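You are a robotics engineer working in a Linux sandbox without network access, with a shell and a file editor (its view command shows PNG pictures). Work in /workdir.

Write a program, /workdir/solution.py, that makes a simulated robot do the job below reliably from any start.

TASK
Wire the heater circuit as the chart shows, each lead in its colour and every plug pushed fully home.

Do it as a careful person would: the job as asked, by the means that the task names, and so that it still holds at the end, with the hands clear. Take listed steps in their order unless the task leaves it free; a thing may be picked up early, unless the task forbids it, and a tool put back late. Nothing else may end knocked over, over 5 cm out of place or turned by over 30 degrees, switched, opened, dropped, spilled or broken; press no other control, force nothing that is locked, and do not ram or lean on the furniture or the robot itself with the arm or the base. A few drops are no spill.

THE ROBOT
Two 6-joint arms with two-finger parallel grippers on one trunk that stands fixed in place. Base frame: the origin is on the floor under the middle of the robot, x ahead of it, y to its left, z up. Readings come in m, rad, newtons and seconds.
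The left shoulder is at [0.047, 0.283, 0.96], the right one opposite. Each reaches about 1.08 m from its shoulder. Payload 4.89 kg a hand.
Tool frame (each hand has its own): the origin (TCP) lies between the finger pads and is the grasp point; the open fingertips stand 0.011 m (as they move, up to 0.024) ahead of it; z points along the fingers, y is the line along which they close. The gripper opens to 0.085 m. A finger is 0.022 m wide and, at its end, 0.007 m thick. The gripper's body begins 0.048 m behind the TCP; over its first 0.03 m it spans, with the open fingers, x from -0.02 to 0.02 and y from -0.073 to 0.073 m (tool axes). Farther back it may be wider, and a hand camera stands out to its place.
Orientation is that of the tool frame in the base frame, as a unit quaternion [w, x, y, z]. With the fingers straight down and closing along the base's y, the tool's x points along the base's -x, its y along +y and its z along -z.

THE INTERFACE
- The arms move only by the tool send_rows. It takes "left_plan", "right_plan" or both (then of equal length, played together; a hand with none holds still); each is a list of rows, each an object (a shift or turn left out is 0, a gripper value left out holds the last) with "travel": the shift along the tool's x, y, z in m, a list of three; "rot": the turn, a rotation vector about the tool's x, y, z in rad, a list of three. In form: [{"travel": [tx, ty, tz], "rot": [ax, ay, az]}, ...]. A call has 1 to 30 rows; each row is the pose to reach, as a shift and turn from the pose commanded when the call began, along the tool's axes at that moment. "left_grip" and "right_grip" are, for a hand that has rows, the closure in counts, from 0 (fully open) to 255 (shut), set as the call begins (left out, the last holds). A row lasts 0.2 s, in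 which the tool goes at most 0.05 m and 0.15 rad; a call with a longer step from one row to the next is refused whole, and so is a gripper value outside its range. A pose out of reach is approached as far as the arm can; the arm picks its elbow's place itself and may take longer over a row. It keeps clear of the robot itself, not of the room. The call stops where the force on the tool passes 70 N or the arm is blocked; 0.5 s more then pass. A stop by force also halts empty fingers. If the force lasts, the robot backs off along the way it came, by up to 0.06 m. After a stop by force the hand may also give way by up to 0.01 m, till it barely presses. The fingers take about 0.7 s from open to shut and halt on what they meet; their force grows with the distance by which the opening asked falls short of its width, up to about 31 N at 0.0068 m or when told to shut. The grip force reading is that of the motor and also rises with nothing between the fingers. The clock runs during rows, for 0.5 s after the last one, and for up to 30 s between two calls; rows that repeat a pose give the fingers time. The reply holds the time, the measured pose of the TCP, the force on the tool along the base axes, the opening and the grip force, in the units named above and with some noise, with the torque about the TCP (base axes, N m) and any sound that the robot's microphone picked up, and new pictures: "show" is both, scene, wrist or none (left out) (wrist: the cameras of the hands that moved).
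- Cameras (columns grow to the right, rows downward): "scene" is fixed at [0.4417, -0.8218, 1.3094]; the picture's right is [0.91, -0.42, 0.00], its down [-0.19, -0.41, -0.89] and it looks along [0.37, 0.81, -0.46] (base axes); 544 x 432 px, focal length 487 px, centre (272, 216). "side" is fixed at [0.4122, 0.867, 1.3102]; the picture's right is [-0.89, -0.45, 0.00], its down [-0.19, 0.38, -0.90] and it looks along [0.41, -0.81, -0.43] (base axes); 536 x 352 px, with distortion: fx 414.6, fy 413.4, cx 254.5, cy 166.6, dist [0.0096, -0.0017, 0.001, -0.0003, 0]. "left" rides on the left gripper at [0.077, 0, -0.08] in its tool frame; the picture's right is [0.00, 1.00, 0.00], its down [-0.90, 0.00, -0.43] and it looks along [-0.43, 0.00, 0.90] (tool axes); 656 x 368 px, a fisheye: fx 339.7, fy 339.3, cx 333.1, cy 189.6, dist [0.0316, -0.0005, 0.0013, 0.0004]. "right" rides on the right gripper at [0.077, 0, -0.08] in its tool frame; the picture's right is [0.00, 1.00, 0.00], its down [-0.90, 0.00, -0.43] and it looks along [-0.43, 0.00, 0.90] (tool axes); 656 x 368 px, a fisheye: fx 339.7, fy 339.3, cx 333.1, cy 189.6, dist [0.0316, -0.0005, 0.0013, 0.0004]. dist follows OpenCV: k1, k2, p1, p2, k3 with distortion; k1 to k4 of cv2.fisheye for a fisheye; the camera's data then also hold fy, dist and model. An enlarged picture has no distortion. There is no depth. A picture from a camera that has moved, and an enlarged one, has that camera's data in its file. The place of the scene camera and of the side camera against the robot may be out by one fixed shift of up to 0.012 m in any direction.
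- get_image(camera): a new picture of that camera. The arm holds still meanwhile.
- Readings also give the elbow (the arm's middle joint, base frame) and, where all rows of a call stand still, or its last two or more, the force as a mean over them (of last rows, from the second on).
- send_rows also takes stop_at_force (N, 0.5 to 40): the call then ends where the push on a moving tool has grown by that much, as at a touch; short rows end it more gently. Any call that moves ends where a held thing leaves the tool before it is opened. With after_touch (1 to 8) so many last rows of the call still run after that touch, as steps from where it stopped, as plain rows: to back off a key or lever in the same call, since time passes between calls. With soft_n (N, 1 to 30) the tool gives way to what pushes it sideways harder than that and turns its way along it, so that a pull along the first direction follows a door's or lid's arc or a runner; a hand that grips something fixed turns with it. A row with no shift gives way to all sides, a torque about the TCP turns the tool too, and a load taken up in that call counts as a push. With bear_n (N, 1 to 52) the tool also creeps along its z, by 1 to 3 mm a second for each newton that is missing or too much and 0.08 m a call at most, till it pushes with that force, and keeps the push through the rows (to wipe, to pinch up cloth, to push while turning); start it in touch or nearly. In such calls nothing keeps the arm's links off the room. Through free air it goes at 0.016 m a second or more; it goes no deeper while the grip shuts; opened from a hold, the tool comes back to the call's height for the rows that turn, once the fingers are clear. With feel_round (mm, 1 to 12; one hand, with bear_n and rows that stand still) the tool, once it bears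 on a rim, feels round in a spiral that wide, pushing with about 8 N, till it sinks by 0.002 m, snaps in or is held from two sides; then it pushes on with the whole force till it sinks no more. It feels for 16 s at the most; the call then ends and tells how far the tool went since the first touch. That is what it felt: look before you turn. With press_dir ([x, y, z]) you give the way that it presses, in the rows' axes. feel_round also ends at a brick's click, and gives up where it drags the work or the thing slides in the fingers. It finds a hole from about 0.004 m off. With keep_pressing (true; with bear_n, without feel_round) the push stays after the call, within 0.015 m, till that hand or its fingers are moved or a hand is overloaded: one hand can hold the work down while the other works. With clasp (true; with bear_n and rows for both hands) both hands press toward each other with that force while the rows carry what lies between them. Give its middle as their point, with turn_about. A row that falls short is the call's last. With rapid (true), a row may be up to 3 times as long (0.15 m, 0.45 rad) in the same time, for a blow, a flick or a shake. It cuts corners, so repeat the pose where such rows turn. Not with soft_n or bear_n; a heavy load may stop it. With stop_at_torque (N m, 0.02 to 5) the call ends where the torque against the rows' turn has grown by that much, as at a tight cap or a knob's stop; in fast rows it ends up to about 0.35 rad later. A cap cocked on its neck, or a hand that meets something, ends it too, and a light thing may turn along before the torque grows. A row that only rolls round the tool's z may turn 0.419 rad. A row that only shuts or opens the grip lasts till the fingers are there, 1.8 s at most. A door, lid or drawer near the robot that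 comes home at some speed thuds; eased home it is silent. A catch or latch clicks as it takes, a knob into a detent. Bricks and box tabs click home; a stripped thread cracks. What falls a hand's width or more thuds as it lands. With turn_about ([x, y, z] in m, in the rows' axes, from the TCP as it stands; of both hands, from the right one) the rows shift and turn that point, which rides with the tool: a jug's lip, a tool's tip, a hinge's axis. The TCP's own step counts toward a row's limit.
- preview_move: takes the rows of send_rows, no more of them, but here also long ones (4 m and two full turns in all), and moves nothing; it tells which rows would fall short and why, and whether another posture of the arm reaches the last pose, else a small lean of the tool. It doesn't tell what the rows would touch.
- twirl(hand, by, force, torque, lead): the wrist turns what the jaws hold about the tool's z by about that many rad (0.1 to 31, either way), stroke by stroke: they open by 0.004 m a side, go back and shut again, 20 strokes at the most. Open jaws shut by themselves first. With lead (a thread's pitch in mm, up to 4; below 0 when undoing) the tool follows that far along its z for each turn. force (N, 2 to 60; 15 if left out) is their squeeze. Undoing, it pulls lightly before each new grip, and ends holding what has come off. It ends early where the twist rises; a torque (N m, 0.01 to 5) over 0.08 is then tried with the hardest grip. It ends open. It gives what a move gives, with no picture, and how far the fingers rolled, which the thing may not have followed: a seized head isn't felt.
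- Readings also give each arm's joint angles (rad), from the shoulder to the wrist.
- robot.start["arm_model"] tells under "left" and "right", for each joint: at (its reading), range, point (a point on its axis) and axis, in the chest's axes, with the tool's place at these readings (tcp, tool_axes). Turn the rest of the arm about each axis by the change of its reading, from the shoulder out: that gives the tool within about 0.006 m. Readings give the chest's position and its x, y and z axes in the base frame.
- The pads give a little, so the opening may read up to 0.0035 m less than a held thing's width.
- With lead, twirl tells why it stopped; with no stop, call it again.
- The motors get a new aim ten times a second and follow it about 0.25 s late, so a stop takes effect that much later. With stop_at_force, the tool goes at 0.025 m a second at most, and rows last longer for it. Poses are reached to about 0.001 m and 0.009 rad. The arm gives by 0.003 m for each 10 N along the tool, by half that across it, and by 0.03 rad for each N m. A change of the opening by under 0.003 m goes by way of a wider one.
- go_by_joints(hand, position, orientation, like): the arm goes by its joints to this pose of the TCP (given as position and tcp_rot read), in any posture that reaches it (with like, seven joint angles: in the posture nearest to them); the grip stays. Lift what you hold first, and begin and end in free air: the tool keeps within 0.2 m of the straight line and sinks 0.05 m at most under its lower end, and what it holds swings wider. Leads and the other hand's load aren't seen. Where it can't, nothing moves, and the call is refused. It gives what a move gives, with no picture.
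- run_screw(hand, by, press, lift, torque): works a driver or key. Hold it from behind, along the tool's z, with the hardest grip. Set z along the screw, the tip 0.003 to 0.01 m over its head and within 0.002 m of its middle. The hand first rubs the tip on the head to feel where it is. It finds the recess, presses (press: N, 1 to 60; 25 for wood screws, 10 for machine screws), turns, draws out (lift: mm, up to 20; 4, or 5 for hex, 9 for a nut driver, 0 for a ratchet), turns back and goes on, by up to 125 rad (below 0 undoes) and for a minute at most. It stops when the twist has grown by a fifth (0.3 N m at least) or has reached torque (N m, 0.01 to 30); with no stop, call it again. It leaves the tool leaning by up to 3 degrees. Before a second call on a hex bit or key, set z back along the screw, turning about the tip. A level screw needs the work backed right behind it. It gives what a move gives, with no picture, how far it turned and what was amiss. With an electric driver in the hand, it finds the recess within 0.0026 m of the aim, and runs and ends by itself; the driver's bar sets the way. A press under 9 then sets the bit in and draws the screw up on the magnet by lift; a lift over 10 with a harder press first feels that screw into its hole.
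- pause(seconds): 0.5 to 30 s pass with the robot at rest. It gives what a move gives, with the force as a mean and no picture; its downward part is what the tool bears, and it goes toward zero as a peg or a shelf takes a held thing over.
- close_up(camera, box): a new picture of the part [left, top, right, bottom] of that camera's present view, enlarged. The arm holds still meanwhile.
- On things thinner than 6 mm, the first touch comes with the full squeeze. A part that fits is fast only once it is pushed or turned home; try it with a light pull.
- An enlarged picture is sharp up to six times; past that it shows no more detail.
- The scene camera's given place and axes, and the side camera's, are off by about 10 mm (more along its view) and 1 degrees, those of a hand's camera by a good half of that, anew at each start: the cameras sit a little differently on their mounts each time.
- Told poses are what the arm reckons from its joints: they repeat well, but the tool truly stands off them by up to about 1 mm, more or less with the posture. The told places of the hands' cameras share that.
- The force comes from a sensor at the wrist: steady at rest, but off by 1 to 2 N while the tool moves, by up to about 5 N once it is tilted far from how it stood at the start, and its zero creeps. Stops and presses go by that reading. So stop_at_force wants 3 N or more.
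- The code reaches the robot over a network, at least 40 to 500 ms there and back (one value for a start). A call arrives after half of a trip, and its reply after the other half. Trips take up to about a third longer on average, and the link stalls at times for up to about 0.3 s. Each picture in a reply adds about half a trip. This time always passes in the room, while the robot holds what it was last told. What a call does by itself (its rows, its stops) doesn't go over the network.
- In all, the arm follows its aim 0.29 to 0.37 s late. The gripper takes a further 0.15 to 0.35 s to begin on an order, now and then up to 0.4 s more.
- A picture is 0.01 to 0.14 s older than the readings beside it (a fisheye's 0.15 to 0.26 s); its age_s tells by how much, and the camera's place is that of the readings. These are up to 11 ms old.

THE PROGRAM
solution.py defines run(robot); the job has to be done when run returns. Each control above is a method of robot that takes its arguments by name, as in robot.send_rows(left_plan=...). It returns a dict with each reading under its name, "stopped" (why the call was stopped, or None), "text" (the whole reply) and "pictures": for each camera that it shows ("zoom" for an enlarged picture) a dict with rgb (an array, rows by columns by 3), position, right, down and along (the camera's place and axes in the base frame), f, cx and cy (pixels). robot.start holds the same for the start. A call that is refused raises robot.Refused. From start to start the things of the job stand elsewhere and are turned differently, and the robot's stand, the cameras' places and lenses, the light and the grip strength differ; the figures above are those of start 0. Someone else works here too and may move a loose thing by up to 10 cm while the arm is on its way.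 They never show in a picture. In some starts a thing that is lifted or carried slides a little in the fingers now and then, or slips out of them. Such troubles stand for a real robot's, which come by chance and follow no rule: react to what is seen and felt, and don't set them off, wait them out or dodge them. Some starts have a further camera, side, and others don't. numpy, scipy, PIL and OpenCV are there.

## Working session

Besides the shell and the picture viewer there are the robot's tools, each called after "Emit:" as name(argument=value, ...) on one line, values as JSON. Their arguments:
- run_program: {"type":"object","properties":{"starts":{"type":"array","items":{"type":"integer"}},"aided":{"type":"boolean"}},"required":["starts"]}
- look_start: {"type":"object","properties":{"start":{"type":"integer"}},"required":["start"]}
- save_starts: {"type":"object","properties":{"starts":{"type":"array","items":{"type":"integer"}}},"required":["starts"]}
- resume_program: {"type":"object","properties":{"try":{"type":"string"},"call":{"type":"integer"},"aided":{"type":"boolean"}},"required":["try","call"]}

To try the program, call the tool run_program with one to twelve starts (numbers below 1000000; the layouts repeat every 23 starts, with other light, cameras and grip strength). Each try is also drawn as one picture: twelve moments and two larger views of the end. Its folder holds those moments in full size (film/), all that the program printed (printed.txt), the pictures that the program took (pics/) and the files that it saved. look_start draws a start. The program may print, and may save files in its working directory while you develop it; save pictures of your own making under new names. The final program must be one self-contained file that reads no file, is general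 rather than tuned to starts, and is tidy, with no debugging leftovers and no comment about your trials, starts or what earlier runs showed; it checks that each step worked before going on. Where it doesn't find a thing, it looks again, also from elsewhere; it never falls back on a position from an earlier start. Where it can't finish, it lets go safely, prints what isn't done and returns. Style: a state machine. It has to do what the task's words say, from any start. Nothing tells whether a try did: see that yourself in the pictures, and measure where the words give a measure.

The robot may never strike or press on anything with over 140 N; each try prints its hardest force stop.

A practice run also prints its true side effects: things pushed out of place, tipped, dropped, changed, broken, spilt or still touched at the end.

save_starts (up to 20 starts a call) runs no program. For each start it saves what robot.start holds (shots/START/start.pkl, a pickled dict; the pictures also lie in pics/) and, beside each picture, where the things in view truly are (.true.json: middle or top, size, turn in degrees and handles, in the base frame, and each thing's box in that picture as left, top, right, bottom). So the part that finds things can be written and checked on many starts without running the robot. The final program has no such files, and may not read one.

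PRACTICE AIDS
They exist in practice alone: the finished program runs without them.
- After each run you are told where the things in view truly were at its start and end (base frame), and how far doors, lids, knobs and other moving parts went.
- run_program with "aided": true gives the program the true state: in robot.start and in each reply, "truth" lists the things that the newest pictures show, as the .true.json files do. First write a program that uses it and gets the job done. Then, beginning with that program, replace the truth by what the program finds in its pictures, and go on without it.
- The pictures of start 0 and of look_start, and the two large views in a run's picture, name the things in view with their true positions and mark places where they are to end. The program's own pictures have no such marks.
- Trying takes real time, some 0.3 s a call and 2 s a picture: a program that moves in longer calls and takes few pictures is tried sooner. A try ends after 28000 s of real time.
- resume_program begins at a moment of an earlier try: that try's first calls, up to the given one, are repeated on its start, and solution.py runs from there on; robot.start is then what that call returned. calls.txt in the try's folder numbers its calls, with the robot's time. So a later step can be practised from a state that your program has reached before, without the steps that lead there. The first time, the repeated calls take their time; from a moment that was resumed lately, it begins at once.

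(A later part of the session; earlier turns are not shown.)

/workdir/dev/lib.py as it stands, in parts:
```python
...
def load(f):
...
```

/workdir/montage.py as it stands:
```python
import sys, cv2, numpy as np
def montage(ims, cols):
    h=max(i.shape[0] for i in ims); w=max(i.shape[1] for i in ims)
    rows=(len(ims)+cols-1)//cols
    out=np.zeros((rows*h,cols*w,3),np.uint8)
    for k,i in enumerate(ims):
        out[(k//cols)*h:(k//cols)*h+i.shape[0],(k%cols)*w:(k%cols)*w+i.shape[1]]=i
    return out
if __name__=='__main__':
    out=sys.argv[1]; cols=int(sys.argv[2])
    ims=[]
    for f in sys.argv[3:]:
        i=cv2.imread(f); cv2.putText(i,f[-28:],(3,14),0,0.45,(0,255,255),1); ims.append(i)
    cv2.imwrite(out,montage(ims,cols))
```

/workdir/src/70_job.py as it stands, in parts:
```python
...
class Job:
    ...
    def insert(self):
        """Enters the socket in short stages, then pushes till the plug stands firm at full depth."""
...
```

```bash
cd /workdir && cat lg.sh tr.sh sv.py mkres.py dev/spy.py dev/drop.py; ls; ls tries 2>/dev/null | tail -20
```

```text
#!/bin/bash
# lg.sh RUNGLOB [full] : short form of the dev log
for d in /workdir/runs/$1*; do echo "== $(basename $d)"; if [ -n "$2" ]; then cat $d/log.txt; else grep -v -e "push " -e "] choose" -e "] insert" -e "] release" -e "] grasp" -e "] align" -e "] look_round" -e "   socket" -e "   wired" $d/log.txt; fi | cut -c1-260; done
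#!/bin/bash
# tr.sh RUNGLOB : trouble lines with the move they belong to
for d in /workdir/runs/$1*; do echo "== $(basename $d) $(grep -c '] approach' $d/log.txt) moves"; awk '/\] approach/{a=$0; sub(/\[[^]]*\] approach/,"",a); f=""; if(a~/FROM|TUG/){print a; a=""}} /fit .* plug /{f=$NF} /STOP/{s=$0; sub(/.*hand\): /,"",s); st=substr(s,1,45)} /\] (let_go|set_down|put_back)|MISS/{x=$0; sub(/\[[^]]*\] /,"",x); print a, "| fit",f,"|",x,st; a=""; st=""} /^Not done|DROP/{print}' $d/log.txt | head -${2:-14} | cut -c1-190; done
# sv.py RUN:CALL[:hand] ... : the survey picture nearest to y (or inner) at or before these calls, 2 columns
import sys,glob,pickle,cv2,numpy as np
from montage import montage
ims=[]
for a in sys.argv[1:]:
    r,c,*o=a.split(':'); d=glob.glob('runs/%s'%r)[0]; tag=o[0] if o and not o[0].lstrip('-').isdigit() else 'survey'
    fs=[f for f in sorted(glob.glob(d+'/d*_%s.pkl'%tag),key=lambda f:int(f.split('/')[-1][1:].split('_')[0])) if int(f.split('/')[-1][1:].split('_')[0])<=int(c)]
    D=pickle.load(open(fs[-1],'rb'))
    if tag=='survey':
        y=int(o[0])/1e3 if o else 0.11
        im=min(D['views'],key=lambda v:abs(v['told_origin'][1]-y))['rgb'][...,::-1][30:,:]
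    else:
        im=D['view']['rgb'][...,::-1]
        if im.shape[0]>400: im=np.pad(cv2.resize(im,(338,338),interpolation=cv2.INTER_AREA),((0,0),(159,159),(0,0)))
        else: im=im[30:]
    im=im.copy(); cv2.putText(im,fs[-1][5:-4],(3,14),0,0.45,(0,255,255),1); ims.append(im)
cv2.imwrite('view/a.png',montage(ims,2))
# mkres.py RUNPREFIX CALL FIRSTSTATE [extra.py...] : dev build that resumes an earlier try
import sys,glob,pickle,base64,subprocess
d=glob.glob('/workdir/runs/%s*'%sys.argv[1])[0]; call=int(sys.argv[2])
fs=sorted(f for f in glob.glob(d+'/state*.pkl') if int(f[-7:-4])<=call) or sorted(glob.glob(d+'/state*.pkl'))[:1]
st=pickle.load(open(fs[-1],'rb'))
open('/tmp/res.py','w').write('''
import base64 as _b
_ST=_pk.loads(_b.b64decode(%r)); _FIRST=%r; _N[0]=%d; Job.calibrate=lambda s:getattr(s,_FIRST)
_ji=Job.__init__
def _init(s,robot):
    pics={h:robot.r.get_image(camera=h)['pictures'][h] for h in HANDS}; _N[0]+=2
    robot.start={**robot.start,'arm_model':_ST['model'],'pictures':pics}
    if 'left_tcp_rot' not in robot.start: robot.start.update({k:v for k,v in robot.pause(seconds=0.5).items() if k!='pictures'})
    _ji(s,robot); s.wired={k:0.0 for k in _ST['wired']}; s.sockets={}
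    for h,e,p,m in zip(s.hands,_ST['err'],_ST['sockets'],_ST['mount']): h.camera_error=e; s.sockets[h]=p; h.told_mount=m
    for h,w in zip(s.hands,_ST.get('white',[])): h.white=w
    s.row=Row(np.vstack([_ST['sockets'][0][:5],_ST['sockets'][1][5:]]))
Job.__init__=_init
'''%(base64.b64encode(pickle.dumps(st)).decode(),sys.argv[3],call))
subprocess.run(['/workdir/mk.sh','/tmp/res.py',*sys.argv[4:]]); print(fs[-1],st['wired'])

# ======== development spy (not part of the final program)
import re, pickle as _pk, time as _tm, os as _os
_LOG=[]; _N=[0]; _V=[0]
def _mm(v): return np.round(np.asarray(v)*1e3,1).tolist()
def _dump(tag,**k):
    _LOG.append(tag); _pk.dump(k,open('d%03d_%s.pkl'%(_N[0],tag),'wb'))
def _vd(v): return dict(v.__dict__)
def _pd(p): return {k:(v if k!='mate' else None) for k,v in p.__dict__.items()}
class _Rob:
    def __init__(s,r): s.r=r; s.start=r.start; s.Refused=r.Refused
    def __getattr__(s,n):
        f=getattr(s.r,n)
        def g(**k):
            if _N[0]>900: raise SystemExit('call cap')
            rep=f(**k); _N[0]+=1; _V[0]=rep.get('time',_V[0])
            if rep.get('stopped') and not (k.get('stop_at_force')==4): print('   #%d STOP'%_N[0],rep['stopped'][:150])
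            for key in rep:
                if 'sound' in key and rep[key]: print('   #%d'%_N[0],key,rep[key])
            return rep
        return g
_fp=fit_plug
def fit_plug(view,row,plug,spread,held=False):
    q=_fp(view,row,plug,spread,held); F=turn(plug.yaw*UP); tag={LYING:'plug',SEATED:'seat',HELD:'held',SLID:'slid',TOUCHED:'touched'}[spread]
    print('   fit',plug.colour,tag,plug.socket if tag=='seat' else '',_mm((q.middle-plug.middle)@F),'yaw %.1f pitch %.1f score %.2f'%(math.degrees(q.yaw-plug.yaw),math.degrees(q.pitch),q.score))
    _dump(tag,view=None if tag=='slid' else _vd(view),plug=_pd(plug),fit=_pd(q),spread=spread,places=row.places); return q
_fs=fit_socket
def fit_socket(view,row,place,**k):
    p,s=_fs(view,row,place,**k); print('   socket',_mm(p-place),'score %.2f'%s); _dump('socket',places=row.places,place=place,fit=p); return p,s
_Su=Survey.__init__
def _su(s,row,views,*a):
    _Su(s,row,views,*a); s._views=views
Survey.__init__=_su
_fl=Survey.find_leads
def _find(s,wired,*a):
    r=_fl(s,wired,*a); _dump('survey',places=s.row.places,views=[_vd(v) for v in s._views],wired=dict(wired))
    print('   wired',' '.join('%d:%.1f'%(k,wired[k]*1e3) for k in sorted(wired)),'loose',' '.join('%s(%d,%d,%d|%.2f>%s)'%(p.colour[:3],p.middle[0]*1e3,p.middle[1]*1e3,math.degrees(p.yaw),p.score,'-' if p.mate is None else p.mate.socket if p.mate.socket is not None else 'y%d'%(p.mate.middle[1]*1e3)) for p in s.plugs if p.socket is None)); return r
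Survey.find_leads=_find
_pu=Job.push
def _push(s,free,*d,**k):
    r=_pu(s,free,*d,**k); h=s.move.hand; tip=h.pose[0]+h.pose[1]@s.grip.offset+PIN_TIP*s.row.inward-s.hole
    print('   push %.1f tip %s F %.1f'%(d[-1]*1e3,_mm(tip),r[0]),np.round(h.force-free,1)[1:].tolist(),h.opening); return r
Job.push=_push
def _wrap(n):
    f=getattr(Job,n)
    def g(s):
        m=s.move
        if n=='look_round': _pk.dump({'err':[h.camera_error for h in s.hands],'sockets':[s.sockets[h] for h in s.hands],'white':[h.white for h in s.hands],'wired':s.wired,'model':s.hands[0].robot.start['arm_model'],'mount':[h.told_mount for h in s.hands]},open('state%03d.pkl'%_N[0],'wb'))
        x=''
        if n=='approach': x=('guard ' if m.may_snag else '')+'%s (%d,%d)%s %s yaw %d lean %d -> %s land %s'%(m.plug.colour,m.plug.middle[0]*1e3,m.plug.middle[1]*1e3,'' if m.plug.socket is None else ' FROM %d gap %.1f'%(m.plug.socket,m.plug.gap*1e3),m.hand.name,math.degrees(m.yaw),math.degrees(m.lean),m.socket if m.socket is not None else 'TUG %s'%_mm(m.route[-1][0]-m.plug.middle),None if m.landing is None else np.round(m.landing[:2]*1e3).astype(int).tolist())
        if n in('carry','let_go','set_down','put_back') and m: x='z %.1f open %.1f'%((m.hand.pose[0][2]-tip_depth(m.lean)-s.row.bench)*1e3,m.hand.opening*1e3)
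        if n=='align' and s.misses: x='MISS %d'%s.misses
        print('#%d [%ds/%ds] %s %s'%(_N[0],_tm.time()-_T0[0],_V[0],n,x)); return f(s)
    setattr(Job,n,g)
_T0=[0]
for _n in 'calibrate look_round inspect choose approach grasp carry align insert put_back set_down let_go release finish'.split(): _wrap(_n)
_run0=run
def run(robot):
    import builtins
    global print
    f=open('log.txt','w'); t0=_T0[0]=_tm.time(); brief=[]
    def print(*a):
        t=' '.join(map(str,a)); f.write(t+'\n'); f.flush()
        if any(w in t for w in ('STOP','let_go','put_back','set_down','FROM','Not done','Done','sound','MISS','TUG')): brief.append(re.sub(r' \[.*?\]','',t,1)[:60 if t[0]!='N' else 200])
    try: _run0(_Rob(robot))
    finally: builtins.print(len(brief),'; '.join(brief[-3:]),int(_tm.time()-t0))

# practice only: drop the plug at a random point of some carries, to exercise the recovery
_rng=np.random.default_rng(); _drops=[0]; _c0=Job.carry
def _carry(s):
    m,hand=s.move,s.move.hand
    if m.socket is not None and m.plug.gap<=HOME_GAP and _drops[0]<3 and _rng.random()<0.3:
        rows=hand.rows([s.grip.pose(a,b) for a,b in m.route],0.03); k=int(_rng.integers(3,len(rows)))
        if play({hand:rows[:k]},rest=0):
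            hand.go(hand.aim,opening=0.03,rest=2); hand.go(hand.aim,opening=SHUT,rest=1); _drops[0]+=1
            print('#%d DROP let_go at'%_N[0],_mm(s.row.local(hand.pose[0])+[0,s.row.middle[1],SOCKET_HEIGHT]),'yaw %d'%math.degrees(math.atan2(-hand.pose[1][0,1],hand.pose[1][1,1])))
        return s.let_go
    return _c0(s)
Job.carry=_carry
dev
lg.sh
mk.sh
mkres.py
montage.py
pics
runs
shots
show.py
solution.py
src
start0
sv.py
tr.sh
view
```

```bash
cd /workdir && ./tr.sh 021_start47 40; grep -n "STOP" runs/021_start47*/log.txt; grep -n -i "stop\|force" runs/021_start47*/calls.txt | head -30; ls runs/021_start47* | head -20
```

```text
== 021_start47 32 moves
#110  guard red (879,104) FROM 3 gap 1.5 left yaw 0 lean 14 -> 3 land None
 | fit 1.20 | #119 set_down z 38.5 open 12.0 the force on the tool passed its limit at 79 
 | fit 1.20 | #121 let_go z 1.4 open 12.0 the force on the tool changed by as much as w
#134  red (786,148) left yaw 67 lean 14 -> 3 land None | fit 1.48 | #139 let_go z 10.8 open 19.2 
#152  red (788,148) left yaw 97 lean 14 -> 3 land None | fit 1.44 | #158 let_go z 6.8 open 19.2 
#171  red (881,19) FROM 4 gap -0.1 left yaw 0 lean 14 -> 4 land [753, 200]
#180 DROP let_go at [-136.5, 29.0, 145.4] yaw -64
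 | fit 1.41 | #180 let_go z 119.4 open 0.0 
#202 DROP let_go at [-194.5, 67.5, 264.6] yaw -89
#193  red (752,46) left yaw -15 lean 14 -> 4 land [718, 140] | fit 1.47 | #202 let_go z 238.6 open 0.0 
#250 DROP let_go at [-123.8, 279.9, 109.7] yaw 42
#241  red (757,316) left yaw 59 lean 14 -> 1 land None | fit 1.55 | #250 let_go z 83.7 open 0.0 
#450  red (878,104) FROM 3 gap 2.5 left yaw 0 lean 14 -> 3 land None
#475  red (878,104) FROM 3 gap 2.4 left yaw 0 lean 14 -> 3 land None
#500  red (878,104) FROM 3 gap 2.2 left yaw 0 lean 14 -> 3 land None
#525  red (878,104) FROM 3 gap 2.3 left yaw 0 lean 14 -> 3 land None
#550  red (878,104) FROM 3 gap 2.3 left yaw 0 lean 14 -> 3 land None
#575  red (878,104) FROM 3 gap 2.4 left yaw 0 lean 14 -> 3 land None
#600  red (878,104) FROM 3 gap 2.4 left yaw 0 lean 14 -> 3 land None
#625  red (878,104) FROM 3 gap 2.5 left yaw 0 lean 14 -> 3 land None
#650  red (878,104) FROM 3 gap 2.4 left yaw 0 lean 14 -> 3 land None
#675  red (878,104) FROM 3 gap 2.3 left yaw 0 lean 14 -> 3 land None
#700  red (878,104) FROM 3 gap 2.3 left yaw 0 lean 14 -> 3 land None
#725  red (878,104) FROM 3 gap 2.3 left yaw 0 lean 14 -> 3 land None
#824  red (878,104) FROM 3 gap 2.3 left yaw 0 lean 14 -> 3 land None
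#871  red (878,104) FROM 3 gap 2.3 left yaw 0 lean 14 -> 3 land None
40:   #95 STOP stopped in row 2 (left hand): the force on the tool passed its limit at 109 N (the readings are from after the stop); the commanded pose is now the me
41:   #101 STOP stopped in row 3 (left hand): the force on the tool passed its limit at 79 N (the readings are from after the stop); the commanded pose is now the mea
56:   #121 STOP stopped in row 19 (left hand): the force on the tool changed by as much as was asked; the commanded pose now lies on the row's line, as far along as t
calls.txt
d051_survey.pkl
d054_plug.pkl
d060_held.pkl
d060_slid.pkl
d060_socket.pkl
d077_seat.pkl
d077_socket.pkl
d077_survey.pkl
d081_plug.pkl
d087_held.pkl
d087_slid.pkl
d087_socket.pkl
d110_seat.pkl
d110_socket.pkl
d110_survey.pkl
d113_plug.pkl
d119_held.pkl
d119_slid.pkl
d119_socket.pkl
```

```bash
cd /workdir && sed -n 1,75p runs/021_start47*/log.txt | cut -c1-250; sed -n 86,122p runs/021_start47*/calls.txt | cut -c1-200; python3 sv.py 021_start47:77:110 021_start47:87:held 021_start47:110:seat 021_start47:119:held
```

```text
#0 [0s/0s] calibrate 
#42 [203s/50s] look_round 
#51 [249s/57s] inspect 
#51 [249s/57s] choose 
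   wired  loose red(865,231,-15|0.80>y125) red(819,381,-7|0.79>y487) red(840,125,-7|0.77>y231) red(846,487,-15|0.77>y381) bla(779,-173,-7|0.84>y73) bla(816,73,0|0.83>y-173) yel(810,-310,7|0.91>y-418) yel(832,-418,7|0.91>y-310) blu(795,-102,22|0.87>y-
#51 [249s/57s] approach red (840,125) left yaw -7 lean 14 -> 4 land [753, 200]
   fit red plug  [-0.5, -1.1, 0.2] yaw -4.2 pitch 1.5 score 1.56
#54 [266s/65s] grasp 
#57 [279s/72s] carry z -0.4 open 11.6
#59 [327s/85s] align 
   fit red held  [0.6, -0.4, -0.5] yaw -0.4 pitch -0.7 score 0.57
   fit red slid  [1.0, -0.4, -0.8] yaw -0.4 pitch -0.5 score 0.57
   socket [-0.4, 0.4, 0.6] score 0.75
#60 [334s/85s] insert 
   push 5.0 tip [4.6, -0.4, 0.2] F 0.6 [-0.6, -0.2] 0.0116
   push 11.0 tip [10.4, -0.3, 0.2] F 2.6 [0.3, -0.4] 0.0116
   push 24.3 tip [18.4, -0.3, 0.5] F 18.3 [3.4, 1.5] 0.0116
#64 [362s/95s] release 
#66 [370s/99s] look_round 
#75 [408s/107s] inspect 
   socket [0.3, 0.4, 0.1] score 0.79
   fit red seat 4 [0.1, 0.1, 0.0] yaw 0.1 pitch -0.1 score 1.41
#77 [419s/112s] choose 
   wired 4:-0.1 loose red(819,381,-7|0.79>y487) red(846,487,-15|0.75>y381) red(694,64,-150|0.68>4) bla(779,-173,-7|0.82>y73) bla(816,73,0|0.67>y-173) yel(832,-418,7|0.91>y-310) yel(810,-310,7|0.91>y-418) blu(795,-102,22|0.88>y-13) blu(765,-13,15|0.83
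#77 [419s/112s] approach red (694,64) left yaw -150 lean 24 -> 3 land None
   fit red plug  [0.5, 0.3, -0.6] yaw 6.9 pitch -3.9 score 1.49
#81 [442s/119s] grasp 
#84 [456s/127s] carry z -0.4 open 12.0
#86 [490s/135s] align 
   fit red held  [4.3, -0.7, 2.0] yaw -0.2 pitch 4.3 score 0.45
   fit red slid  [5.5, -0.7, 1.4] yaw -0.4 pitch 6.1 score 0.46
   socket [-0.1, 0.3, 0.6] score 0.53
#87 [495s/135s] insert 
   push 5.0 tip [5.2, -0.6, 0.5] F 0.3 [-0.3, -0.2] 0.012
   push 11.0 tip [9.7, -0.3, 0.1] F 4.0 [0.2, -0.6] 0.012
   push 23.9 tip [19.6, -0.4, -0.3] F 14.2 [1.9, 1.2] 0.012
   push 25.6 tip [21.1, -0.6, -0.2] F 15.7 [1.4, -0.5] 0.012
#92 [538s/147s] release 
#94 [551s/151s] look_round 
   #95 STOP stopped in row 2 (left hand): the force on the tool passed its limit at 109 N (the readings are from after the stop); the commanded pose is now the me
   #101 STOP stopped in row 3 (left hand): the force on the tool passed its limit at 79 N (the readings are from after the stop); the commanded pose is now the mea
#108 [613s/160s] inspect 
   socket [0.5, 0.4, 0.0] score 0.81
   fit red seat 3 [-1.5, -0.2, 0.0] yaw 0.3 pitch 0.3 score 1.10
#110 [620s/164s] choose 
   wired 3:1.5 4:-0.1 loose red(817,383,-7|0.85>y491) red(844,491,-7|0.68>y383) bla(814,73,0|0.79>y-171) bla(777,-171,-7|0.73>y73) yel(832,-418,7|0.93>y-310) yel(810,-310,7|0.85>y-418) blu(763,-13,15|0.91>y-102) blu(795,-102,22|0.85>y-13)
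#110 [621s/164s] approach guard red (879,104) FROM 3 gap 1.5 left yaw 0 lean 14 -> 3 land None
   fit red plug  [0.6, -0.6, 1.3] yaw -1.8 pitch 7.0 score 1.20
#113 [632s/170s] grasp 
#116 [641s/177s] carry z 37.3 open 12.4
#118 [650s/181s] align 
   fit red held  [0.1, 0.1, -0.4] yaw 1.9 pitch -2.0 score 0.28
   fit red slid  [6.7, 1.6, 9.2] yaw -0.0 pitch -8.1 score 0.35
   socket [0.2, 0.2, 0.2] score 0.54
#119 [654s/181s] set_down z 38.5 open 12.0
   #121 STOP stopped in row 19 (left hand): the force on the tool changed by as much as was asked; the commanded pose now lies on the row's line, as far along as t
#121 [699s/195s] let_go z 1.4 open 12.0
#121 [699s/195s] release 
#123 [714s/200s] look_round 
#132 [747s/208s] inspect 
   socket [0.2, 0.2, 0.1] score 0.88
   fit red seat 3 [3.9, 0.2, 0.0] yaw -0.7 pitch 0.5 score 0.28
   socket [-0.2, 0.3, 0.2] score 0.83
#134 [755s/212s] choose 
   wired 4:-0.1 loose red(819,381,-7|0.78>y487) red(786,148,67|0.77>4) red(846,487,-15|0.75>y381) bla(779,-173,-7|0.83>y73) bla(814,73,-7|0.78>y-173) yel(832,-418,7|0.92>y-310) yel(810,-310,7|0.91>y-418) blu(795,-102,22|0.88>y-13) blu(765,-13,15|0.83
#134 [756s/212s] approach red (786,148) left yaw 67 lean 14 -> 3 land None
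   fit red plug  [0.7, -0.5, -0.1] yaw -3.4 pitch 0.2 score 1.48
#137 [770s/218s] grasp 
#139 [778s/223s] let_go z 10.8 open 19.2
#139 [778s/223s] release 
#141 [784s/226s] look_round 
#150 [816s/235s] inspect 
   socket [0.4, 0.2, 0.1] score 0.88
   fit red seat 3 [4.0, 0.7, 0.0] yaw 0.2 pitch 0.4 score 0.29
   socket [-0.0, 0.3, 0.3] score 0.84
86 135.7 s send_rows
87 136.1 s close_up
88 140.4 s send_rows
89 142.4 s send_rows
90 144.8 s send_rows
91 146.4 s send_rows
92 147.7 s send_rows
93 149.2 s send_rows
94 151.6 s send_rows
95 152.8 s send_rows
96 153.1 s get_image
97 153.6 s get_image
98 154.0 s get_image
99 154.4 s get_image
100 154.9 s get_image
101 156.3 s send_rows
102 156.7 s get_image
103 157.2 s get_image
104 157.7 s get_image
105 158.2 s get_image
106 160.3 s send_rows
107 160.6 s get_image
108 161.0 s get_image
109 164.7 s send_rows
110 165.0 s close_up
111 168.8 s send_rows
112 170.6 s send_rows
113 170.8 s get_image
114 173.1 s send_rows
115 175.5 s send_rows
116 177.4 s send_rows
117 179.6 s send_rows
118 181.2 s send_rows
119 181.5 s close_up
120 191.2 s send_rows
121 195.9 s send_rows
122 197.9 s send_rows
```

View /workdir/view/a.png

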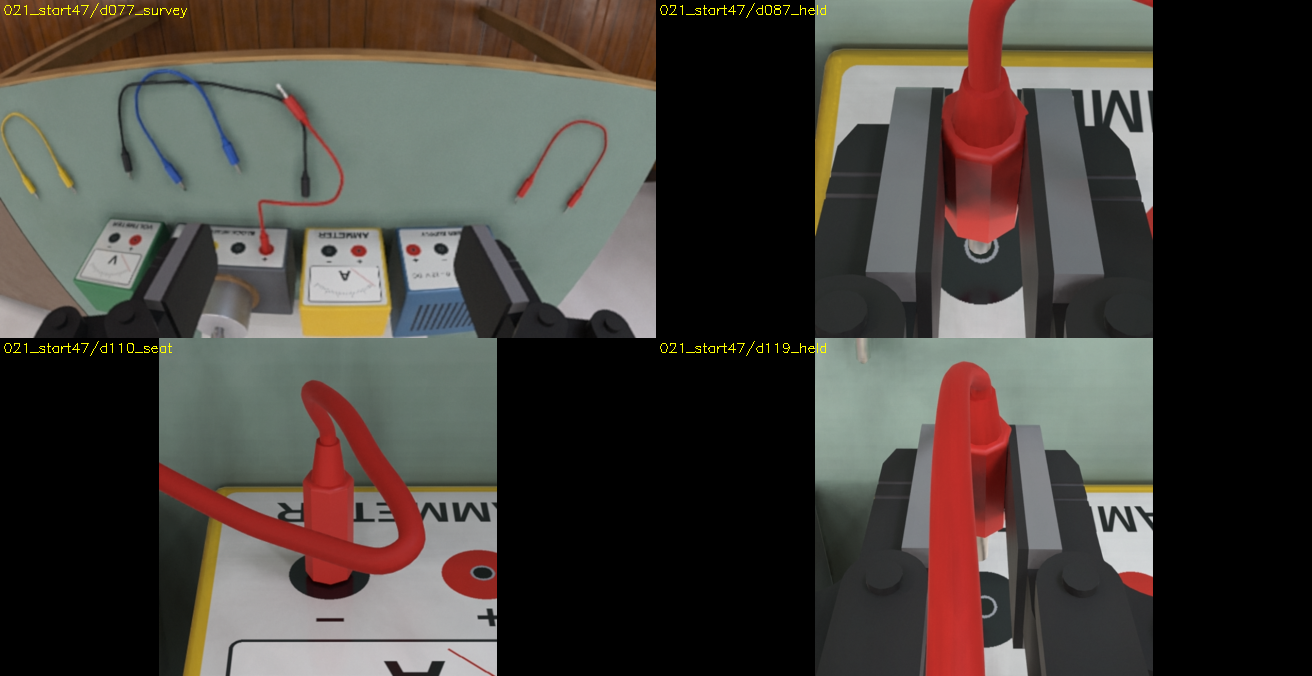

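```bash
cd /workdir && d=$(ls -d runs/021_start47*); ls $d/pics | sed -n 1,400p | grep -E "^(09[0-9]|10[0-9])" | grep png; ls $d/film | head -30; cat montage.py
```

```text
091_left.png
092_right.png
095_zoom.png
099_left.png
100_left.png
108_zoom.png
00_0s.png
01_45s.png
02_97s.png
03_160s.png
04_253s.png
05_395s.png
06_546s.png
07_715s.png
08_883s.png
09_1087s.png
10_1342s.png
11_1593s.png
import sys, cv2, numpy as np
def montage(ims, cols):
    h=max(i.shape[0] for i in ims); w=max(i.shape[1] for i in ims)
    rows=(len(ims)+cols-1)//cols
    out=np.zeros((rows*h,cols*w,3),np.uint8)
    for k,i in enumerate(ims):
        out[(k//cols)*h:(k//cols)*h+i.shape[0],(k%cols)*w:(k%cols)*w+i.shape[1]]=i
    return out
if __name__=='__main__':
    out=sys.argv[1]; cols=int(sys.argv[2])
    ims=[]
    for f in sys.argv[3:]:
        i=cv2.imread(f); cv2.putText(i,f[-28:],(3,14),0,0.45,(0,255,255),1); ims.append(i)
    cv2.imwrite(out,montage(ims,cols))
```

```bash
cd /workdir && d=$(ls -d runs/021_start47*); ls $d/pics | grep png | sed -n 1,70p | tr '\n' ' '; python3 - <<'E'
import glob,pickle,cv2,numpy as np,sys
sys.path.insert(0,'.')
from montage import montage
d=glob.glob('runs/021_start47*')[0]
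D=pickle.load(open(d+'/d110_survey.pkl','rb'))
ims=[]
for v in D['views']:
    im=v['rgb'][...,::-1].copy(); cv2.putText(im,str(np.round(v['tool'][0],3)),(3,14),0,0.45,(0,255,255),1); ims.append(im)
ims=ims[:3]+[cv2.imread(d+'/film/03_160s.png')]
cv2.imwrite('view/a.png',montage(ims,2))
E
```

```text
000_left.png 000_right.png 000_scene.png 000_side.png 002_left.png 003_right.png 005_left.png 006_right.png 009_left.png 010_right.png 013_right.png 015_right.png 017_right.png 019_right.png 021_right.png 024_right.png 026_right.png 028_right.png 032_left.png 035_left.png 037_left.png 038_left.png 041_left.png 043_left.png 044_left.png 047_left.png 049_left.png 053_left.png 054_right.png 056_left.png 057_right.png 060_left.png 061_right.png 065_left.png 074_zoom.png 084_left.png 085_right.png 088_left.png 089_right.png 091_left.png 092_right.png 095_zoom.png 099_left.png 100_left.png 108_zoom.png 119_left.png 120_left.png 121_left.png 122_right.png 123_right.png 125_left.png 126_left.png 127_right.png 128_right.png 131_left.png 132_right.png 134_zoom.png 138_left.png 145_zoom.png 153_left.png 154_right.png 156_left.png 157_right.png 159_left.png 160_right.png 162_zoom.png 166_left.png 173_left.png 174_right.png 176_left.png 
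```

View /workdir/view/a.png

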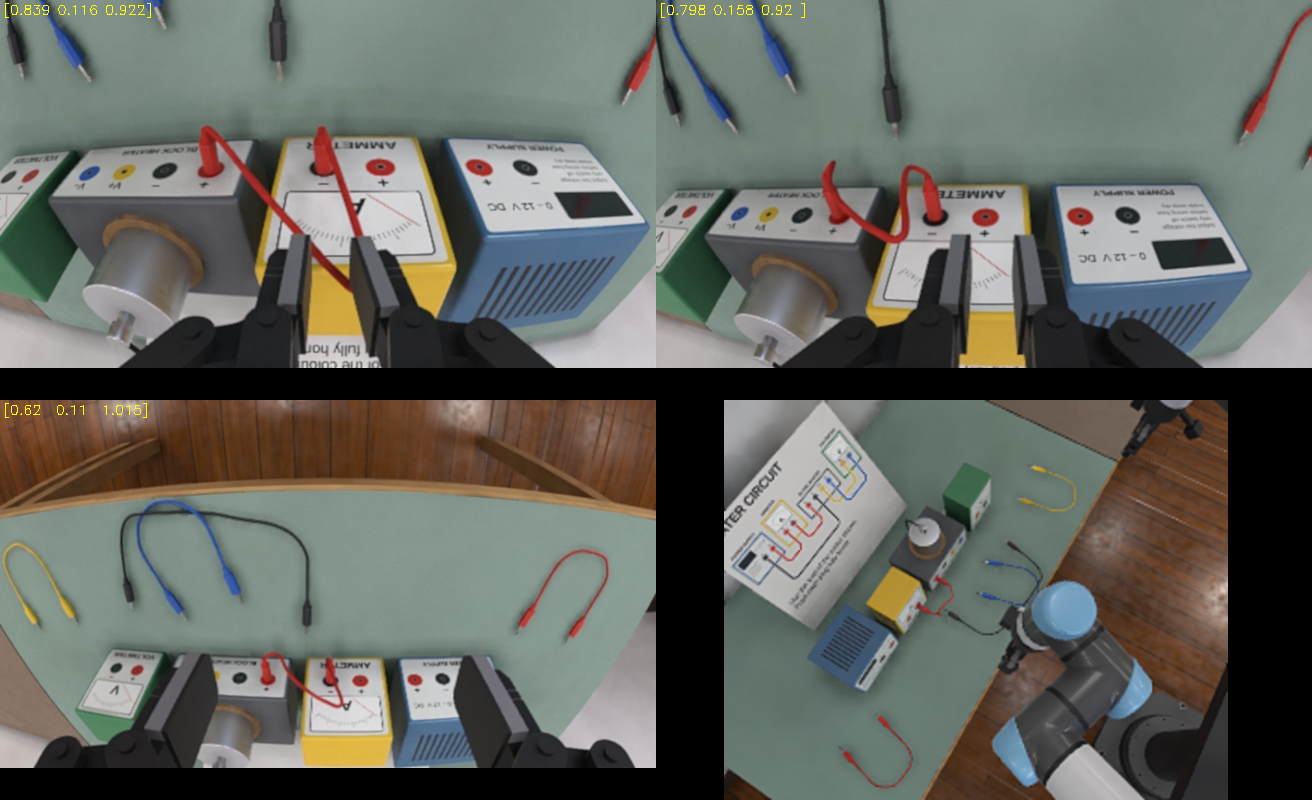

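```bash
cd /workdir && awk '/^#15[0-9] /,/^#500 /' runs/021_start47*/log.txt | grep -v -e "] choose" -e "] insert" -e "] release" -e "] grasp" -e "] align" -e "] look_round" -e "   socket" -e "inspect" -e " slid " | cut -c1-200 | awk 'NR<1000' | grep -A14 -e "-> 3 " | head -120; python3 sv.py 021_start47:450:110 021_start47:450:seat 021_start47:460:held 021_start47:453:plug
```

```text
#152 [827s/239s] approach red (788,148) left yaw 97 lean 14 -> 3 land None
   fit red plug  [-1.1, -0.9, -0.9] yaw 0.7 pitch -0.5 score 1.44
#158 [856s/251s] let_go z 6.8 open 19.2
   fit red seat 3 [3.9, 0.2, 0.0] yaw -0.3 pitch 0.5 score 0.28
   wired 4:-0.1 loose red(808,149,119|0.80>4) red(819,381,-7|0.79>y487) red(846,487,-15|0.76>y381) bla(779,-173,-7|0.82>y71) bla(812,71,-7|0.59>y-173) yel(832,-418,7|0.91>y-310) yel(810,-310,7|0.90>y-
#171 [899s/268s] approach red (881,19) FROM 4 gap -0.1 left yaw 0 lean 14 -> 4 land [753, 200]
   fit red plug  [-2.2, -0.1, -0.0] yaw -0.6 pitch 2.8 score 1.41
#180 DROP let_go at [-136.5, 29.0, 145.4] yaw -64
#180 [940s/289s] let_go z 119.4 open 0.0
   fit red seat 4 [10.9, 0.0, 0.0] yaw -0.1 pitch 0.2 score 0.41
   wired  loose red(752,46,-15|0.81>y149) red(821,379,-15|0.78>y487) red(820,149,52|0.77>y46) red(846,487,-15|0.76>y379) bla(779,-173,-7|0.84>y73) bla(814,73,0|0.78>y-173) yel(832,-418,7|0.92>y-310) y
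#193 [983s/306s] approach red (752,46) left yaw -15 lean 14 -> 4 land [718, 140]
   fit red plug  [0.7, 0.2, -0.1] yaw -0.7 pitch -1.2 score 1.47
#202 DROP let_go at [-194.5, 67.5, 264.6] yaw -89
#202 [1024s/328s] let_go z 238.6 open 0.0
--
#423 [1924s/764s] approach guard red (752,48) left yaw -82 lean 14 -> 3 land None
   fit red plug  [0.3, 1.2, -0.1] yaw 0.7 pitch 0.2 score 1.53
#430 [1938s/777s] carry z -0.4 open 11.6
   fit red held  [0.9, -0.5, -0.0] yaw -0.4 pitch 0.3 score 0.58
   push 5.0 tip [4.8, 0.0, 0.1] F 1.0 [-0.2, -0.8] 0.0116
   push 11.0 tip [10.0, -0.3, 0.1] F 3.1 [0.8, 0.3] 0.0116
   push 24.1 tip [16.3, -0.4, 0.4] F 23.4 [3.4, 3.1] 0.0116
   fit red seat 3 [-2.5, -0.0, 0.0] yaw 0.5 pitch -0.1 score 1.44
   wired 0:-0.3 1:-0.1 2:-0.1 3:2.5 4:-0.1 5:-0.0 7:-0.0 9:-0.1 loose yel(832,-418,7|0.91>y-310) yel(810,-310,7|0.90>y-418)
#450 [2004s/814s] approach red (878,104) FROM 3 gap 2.5 left yaw 0 lean 14 -> 3 land None
   fit red plug  [0.6, -0.1, 0.2] yaw 0.3 pitch -0.8 score 1.52
#456 [2021s/827s] carry z 37.2 open 11.6
   fit red held  [-0.5, -0.4, 0.2] yaw 0.0 pitch 0.9 score 0.58
   push 5.0 tip [3.9, -0.4, -0.3] F 0.9 [-0.4, 0.2] 0.0116
   push 11.0 tip [9.2, -0.2, 0.0] F 3.2 [-1.0, 0.3] 0.0116
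   push 24.1 tip [16.5, -0.5, 0.3] F 22.2 [1.9, 2.5] 0.0116
   fit red seat 3 [-2.4, -0.1, 0.0] yaw 0.5 pitch -0.2 score 1.45
   wired 0:-0.3 1:-0.1 2:-0.1 3:2.4 4:-0.1 5:-0.0 7:-0.0 9:-0.1 loose yel(832,-418,7|0.92>y-310) yel(810,-310,7|0.91>y-418)
#475 [2079s/858s] approach red (878,104) FROM 3 gap 2.4 left yaw 0 lean 14 -> 3 land None
   fit red plug  [0.5, -0.1, 0.2] yaw 0.3 pitch -1.1 score 1.51
#481 [2095s/870s] carry z 36.9 open 11.6
   fit red held  [-1.1, -1.1, 0.4] yaw 0.2 pitch 1.1 score 0.59
   push 5.0 tip [4.1, -0.3, 0.4] F 0.7 [-0.1, 0.2] 0.0116
   push 11.0 tip [10.3, 0.0, 0.2] F 3.4 [0.6, 0.5] 0.0116
   push 24.0 tip [17.0, 0.0, 0.3] F 23.0 [3.6, 3.1] 0.0116
   fit red seat 3 [-2.2, -0.1, 0.0] yaw 0.5 pitch 0.0 score 1.44
```

View /workdir/view/a.png

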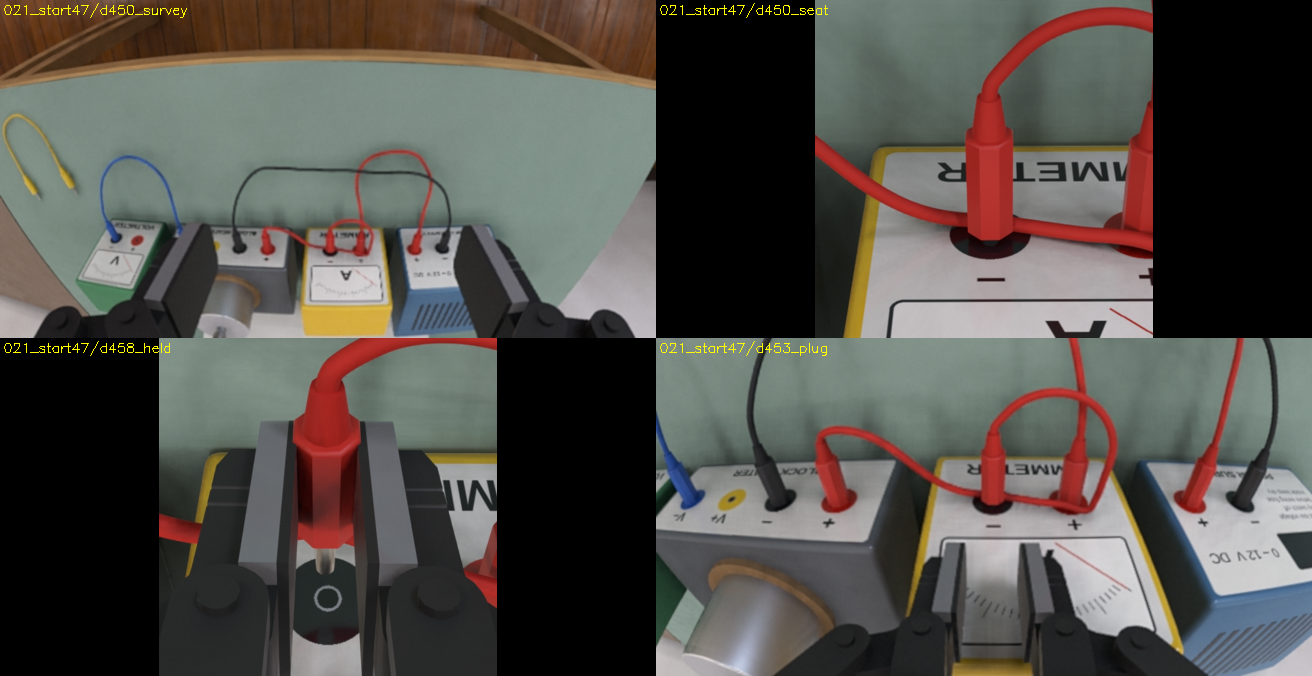

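```bash
cd /workdir && d=$(ls -d runs/021_start47*); ls $d | grep -v pkl; cat $d/printed.txt | tail -5; grep "wired" $d/log.txt | cut -c1-70 | sed -n '7,20p'; grep -B1 -A3 "push 24" $d/log.txt | grep -e "push 2" | sed -n 1,30p
```

```text
calls.txt
film
film.png
log.txt
pics
printed.txt
solution.py
29 #725 approach red (878,104) FROM 3 gap 2.3 left yaw 0 lean 1; #824 approach red (878,104) FROM 3 gap 2.3 left yaw 0 lean 1; #871 approach red (878,104) FROM 3 gap 2.3 left yaw 0 lean 1 3285
call cap
   wired  loose red(752,46,-15|0.81>y149) red(821,379,-15|0.78>y487) r
   wired  loose red(819,381,-7|0.79>y489) red(654,122,-97|0.76>y70) re
   wired 2:-0.1 loose red(757,316,59|0.88>2) red(666,128,-105|0.79>y70
   wired 2:-0.1 loose red(785,286,45|0.86>2) red(666,124,-97|0.79>y70)
   wired 1:-0.1 2:-0.1 loose red(666,126,-97|0.82>y70) red(726,70,-52|
   wired 1:-0.1 2:-0.1 5:-0.0 loose red(720,72,-67|0.84>y124) red(666,
   wired 0:-0.3 1:-0.1 2:-0.1 5:-0.0 loose red(720,72,-67|0.84>y124) r
   wired 0:-0.3 1:-0.1 2:-0.1 5:-0.0 9:-0.1 loose red(720,72,-67|0.84>
   wired 0:-0.3 1:-0.1 2:-0.1 5:-0.0 7:-0.0 9:-0.1 loose red(720,72,-6
   wired 0:-0.3 1:-0.1 2:-0.1 4:-0.1 5:-0.0 7:-0.0 9:-0.1 loose red(75
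   wired 0:-0.3 1:-0.1 2:-0.1 3:2.5 4:-0.1 5:-0.0 7:-0.0 9:-0.1 loose 
   wired 0:-0.3 1:-0.1 2:-0.1 3:2.4 4:-0.1 5:-0.0 7:-0.0 9:-0.1 loose 
   wired 0:-0.3 1:-0.1 2:-0.1 3:2.2 4:-0.1 5:-0.0 7:-0.0 9:-0.1 loose 
   wired 0:-0.3 1:-0.1 2:-0.1 3:2.3 4:-0.1 5:-0.0 7:-0.0 9:-0.1 loose 
   push 24.3 tip [18.4, -0.3, 0.5] F 18.3 [3.4, 1.5] 0.0116
   push 24.2 tip [18.6, -0.4, 0.4] F 20.0 [2.8, 1.9] 0.0116
   push 24.1 tip [19.3, -0.1, 0.2] F 14.1 [1.7, 1.2] 0.0124
   push 25.9 tip [19.4, -0.1, -0.3] F 18.2 [1.6, 2.0] 0.0124
   push 24.3 tip [19.0, -0.5, -0.1] F 16.0 [3.9, 2.2] 0.0116
   push 24.2 tip [18.3, -0.2, 0.8] F 20.5 [1.4, 3.1] 0.0116
   push 24.2 tip [18.6, 0.3, -0.4] F 17.1 [-1.1, 1.3] 0.0116
   push 24.2 tip [19.0, 0.4, -0.5] F 18.9 [-1.4, 0.1] 0.0116
   push 24.3 tip [18.8, -0.6, 0.0] F 17.8 [2.4, 1.2] 0.012
   push 24.1 tip [16.3, -0.4, 0.4] F 23.4 [3.4, 3.1] 0.0116
   push 24.1 tip [16.5, -0.5, 0.3] F 22.2 [1.9, 2.5] 0.0116
   push 24.0 tip [17.0, 0.0, 0.3] F 23.0 [3.6, 3.1] 0.0116
   push 24.1 tip [16.6, -0.6, 0.4] F 25.0 [4.0, 2.7] 0.0116
   push 24.1 tip [16.7, -0.1, 0.9] F 24.2 [2.5, 3.3] 0.0116
   push 24.2 tip [16.4, -0.2, 0.2] F 22.7 [2.3, 2.7] 0.0116
   push 24.2 tip [16.6, -0.2, 0.5] F 23.4 [3.3, 4.0] 0.0116
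   push 24.1 tip [16.4, -0.4, 0.5] F 22.4 [2.0, 3.9] 0.0116
   push 24.2 tip [16.5, -0.5, 0.3] F 25.8 [4.2, 3.3] 0.0116
   push 24.1 tip [16.6, -0.4, 0.5] F 24.7 [1.2, 4.6] 0.0116
   push 24.1 tip [16.9, -0.5, 0.4] F 25.2 [4.4, 2.6] 0.0116
   push 24.1 tip [16.2, -0.1, 0.5] F 26.3 [3.2, 3.1] 0.0116
   push 24.2 tip [16.4, -0.2, 0.7] F 22.7 [4.7, 3.4] 0.0116
   push 24.3 tip [19.4, 0.4, -0.8] F 17.7 [-1.4, 1.2] 0.0116
   push 24.2 tip [19.4, -0.1, -0.6] F 15.9 [-3.1, -0.8] 0.012
   push 24.2 tip [16.6, -0.5, 0.5] F 25.9 [3.4, 3.9] 0.0116
   push 24.1 tip [16.6, -0.3, 0.3] F 22.9 [5.3, 3.2] 0.0116
```

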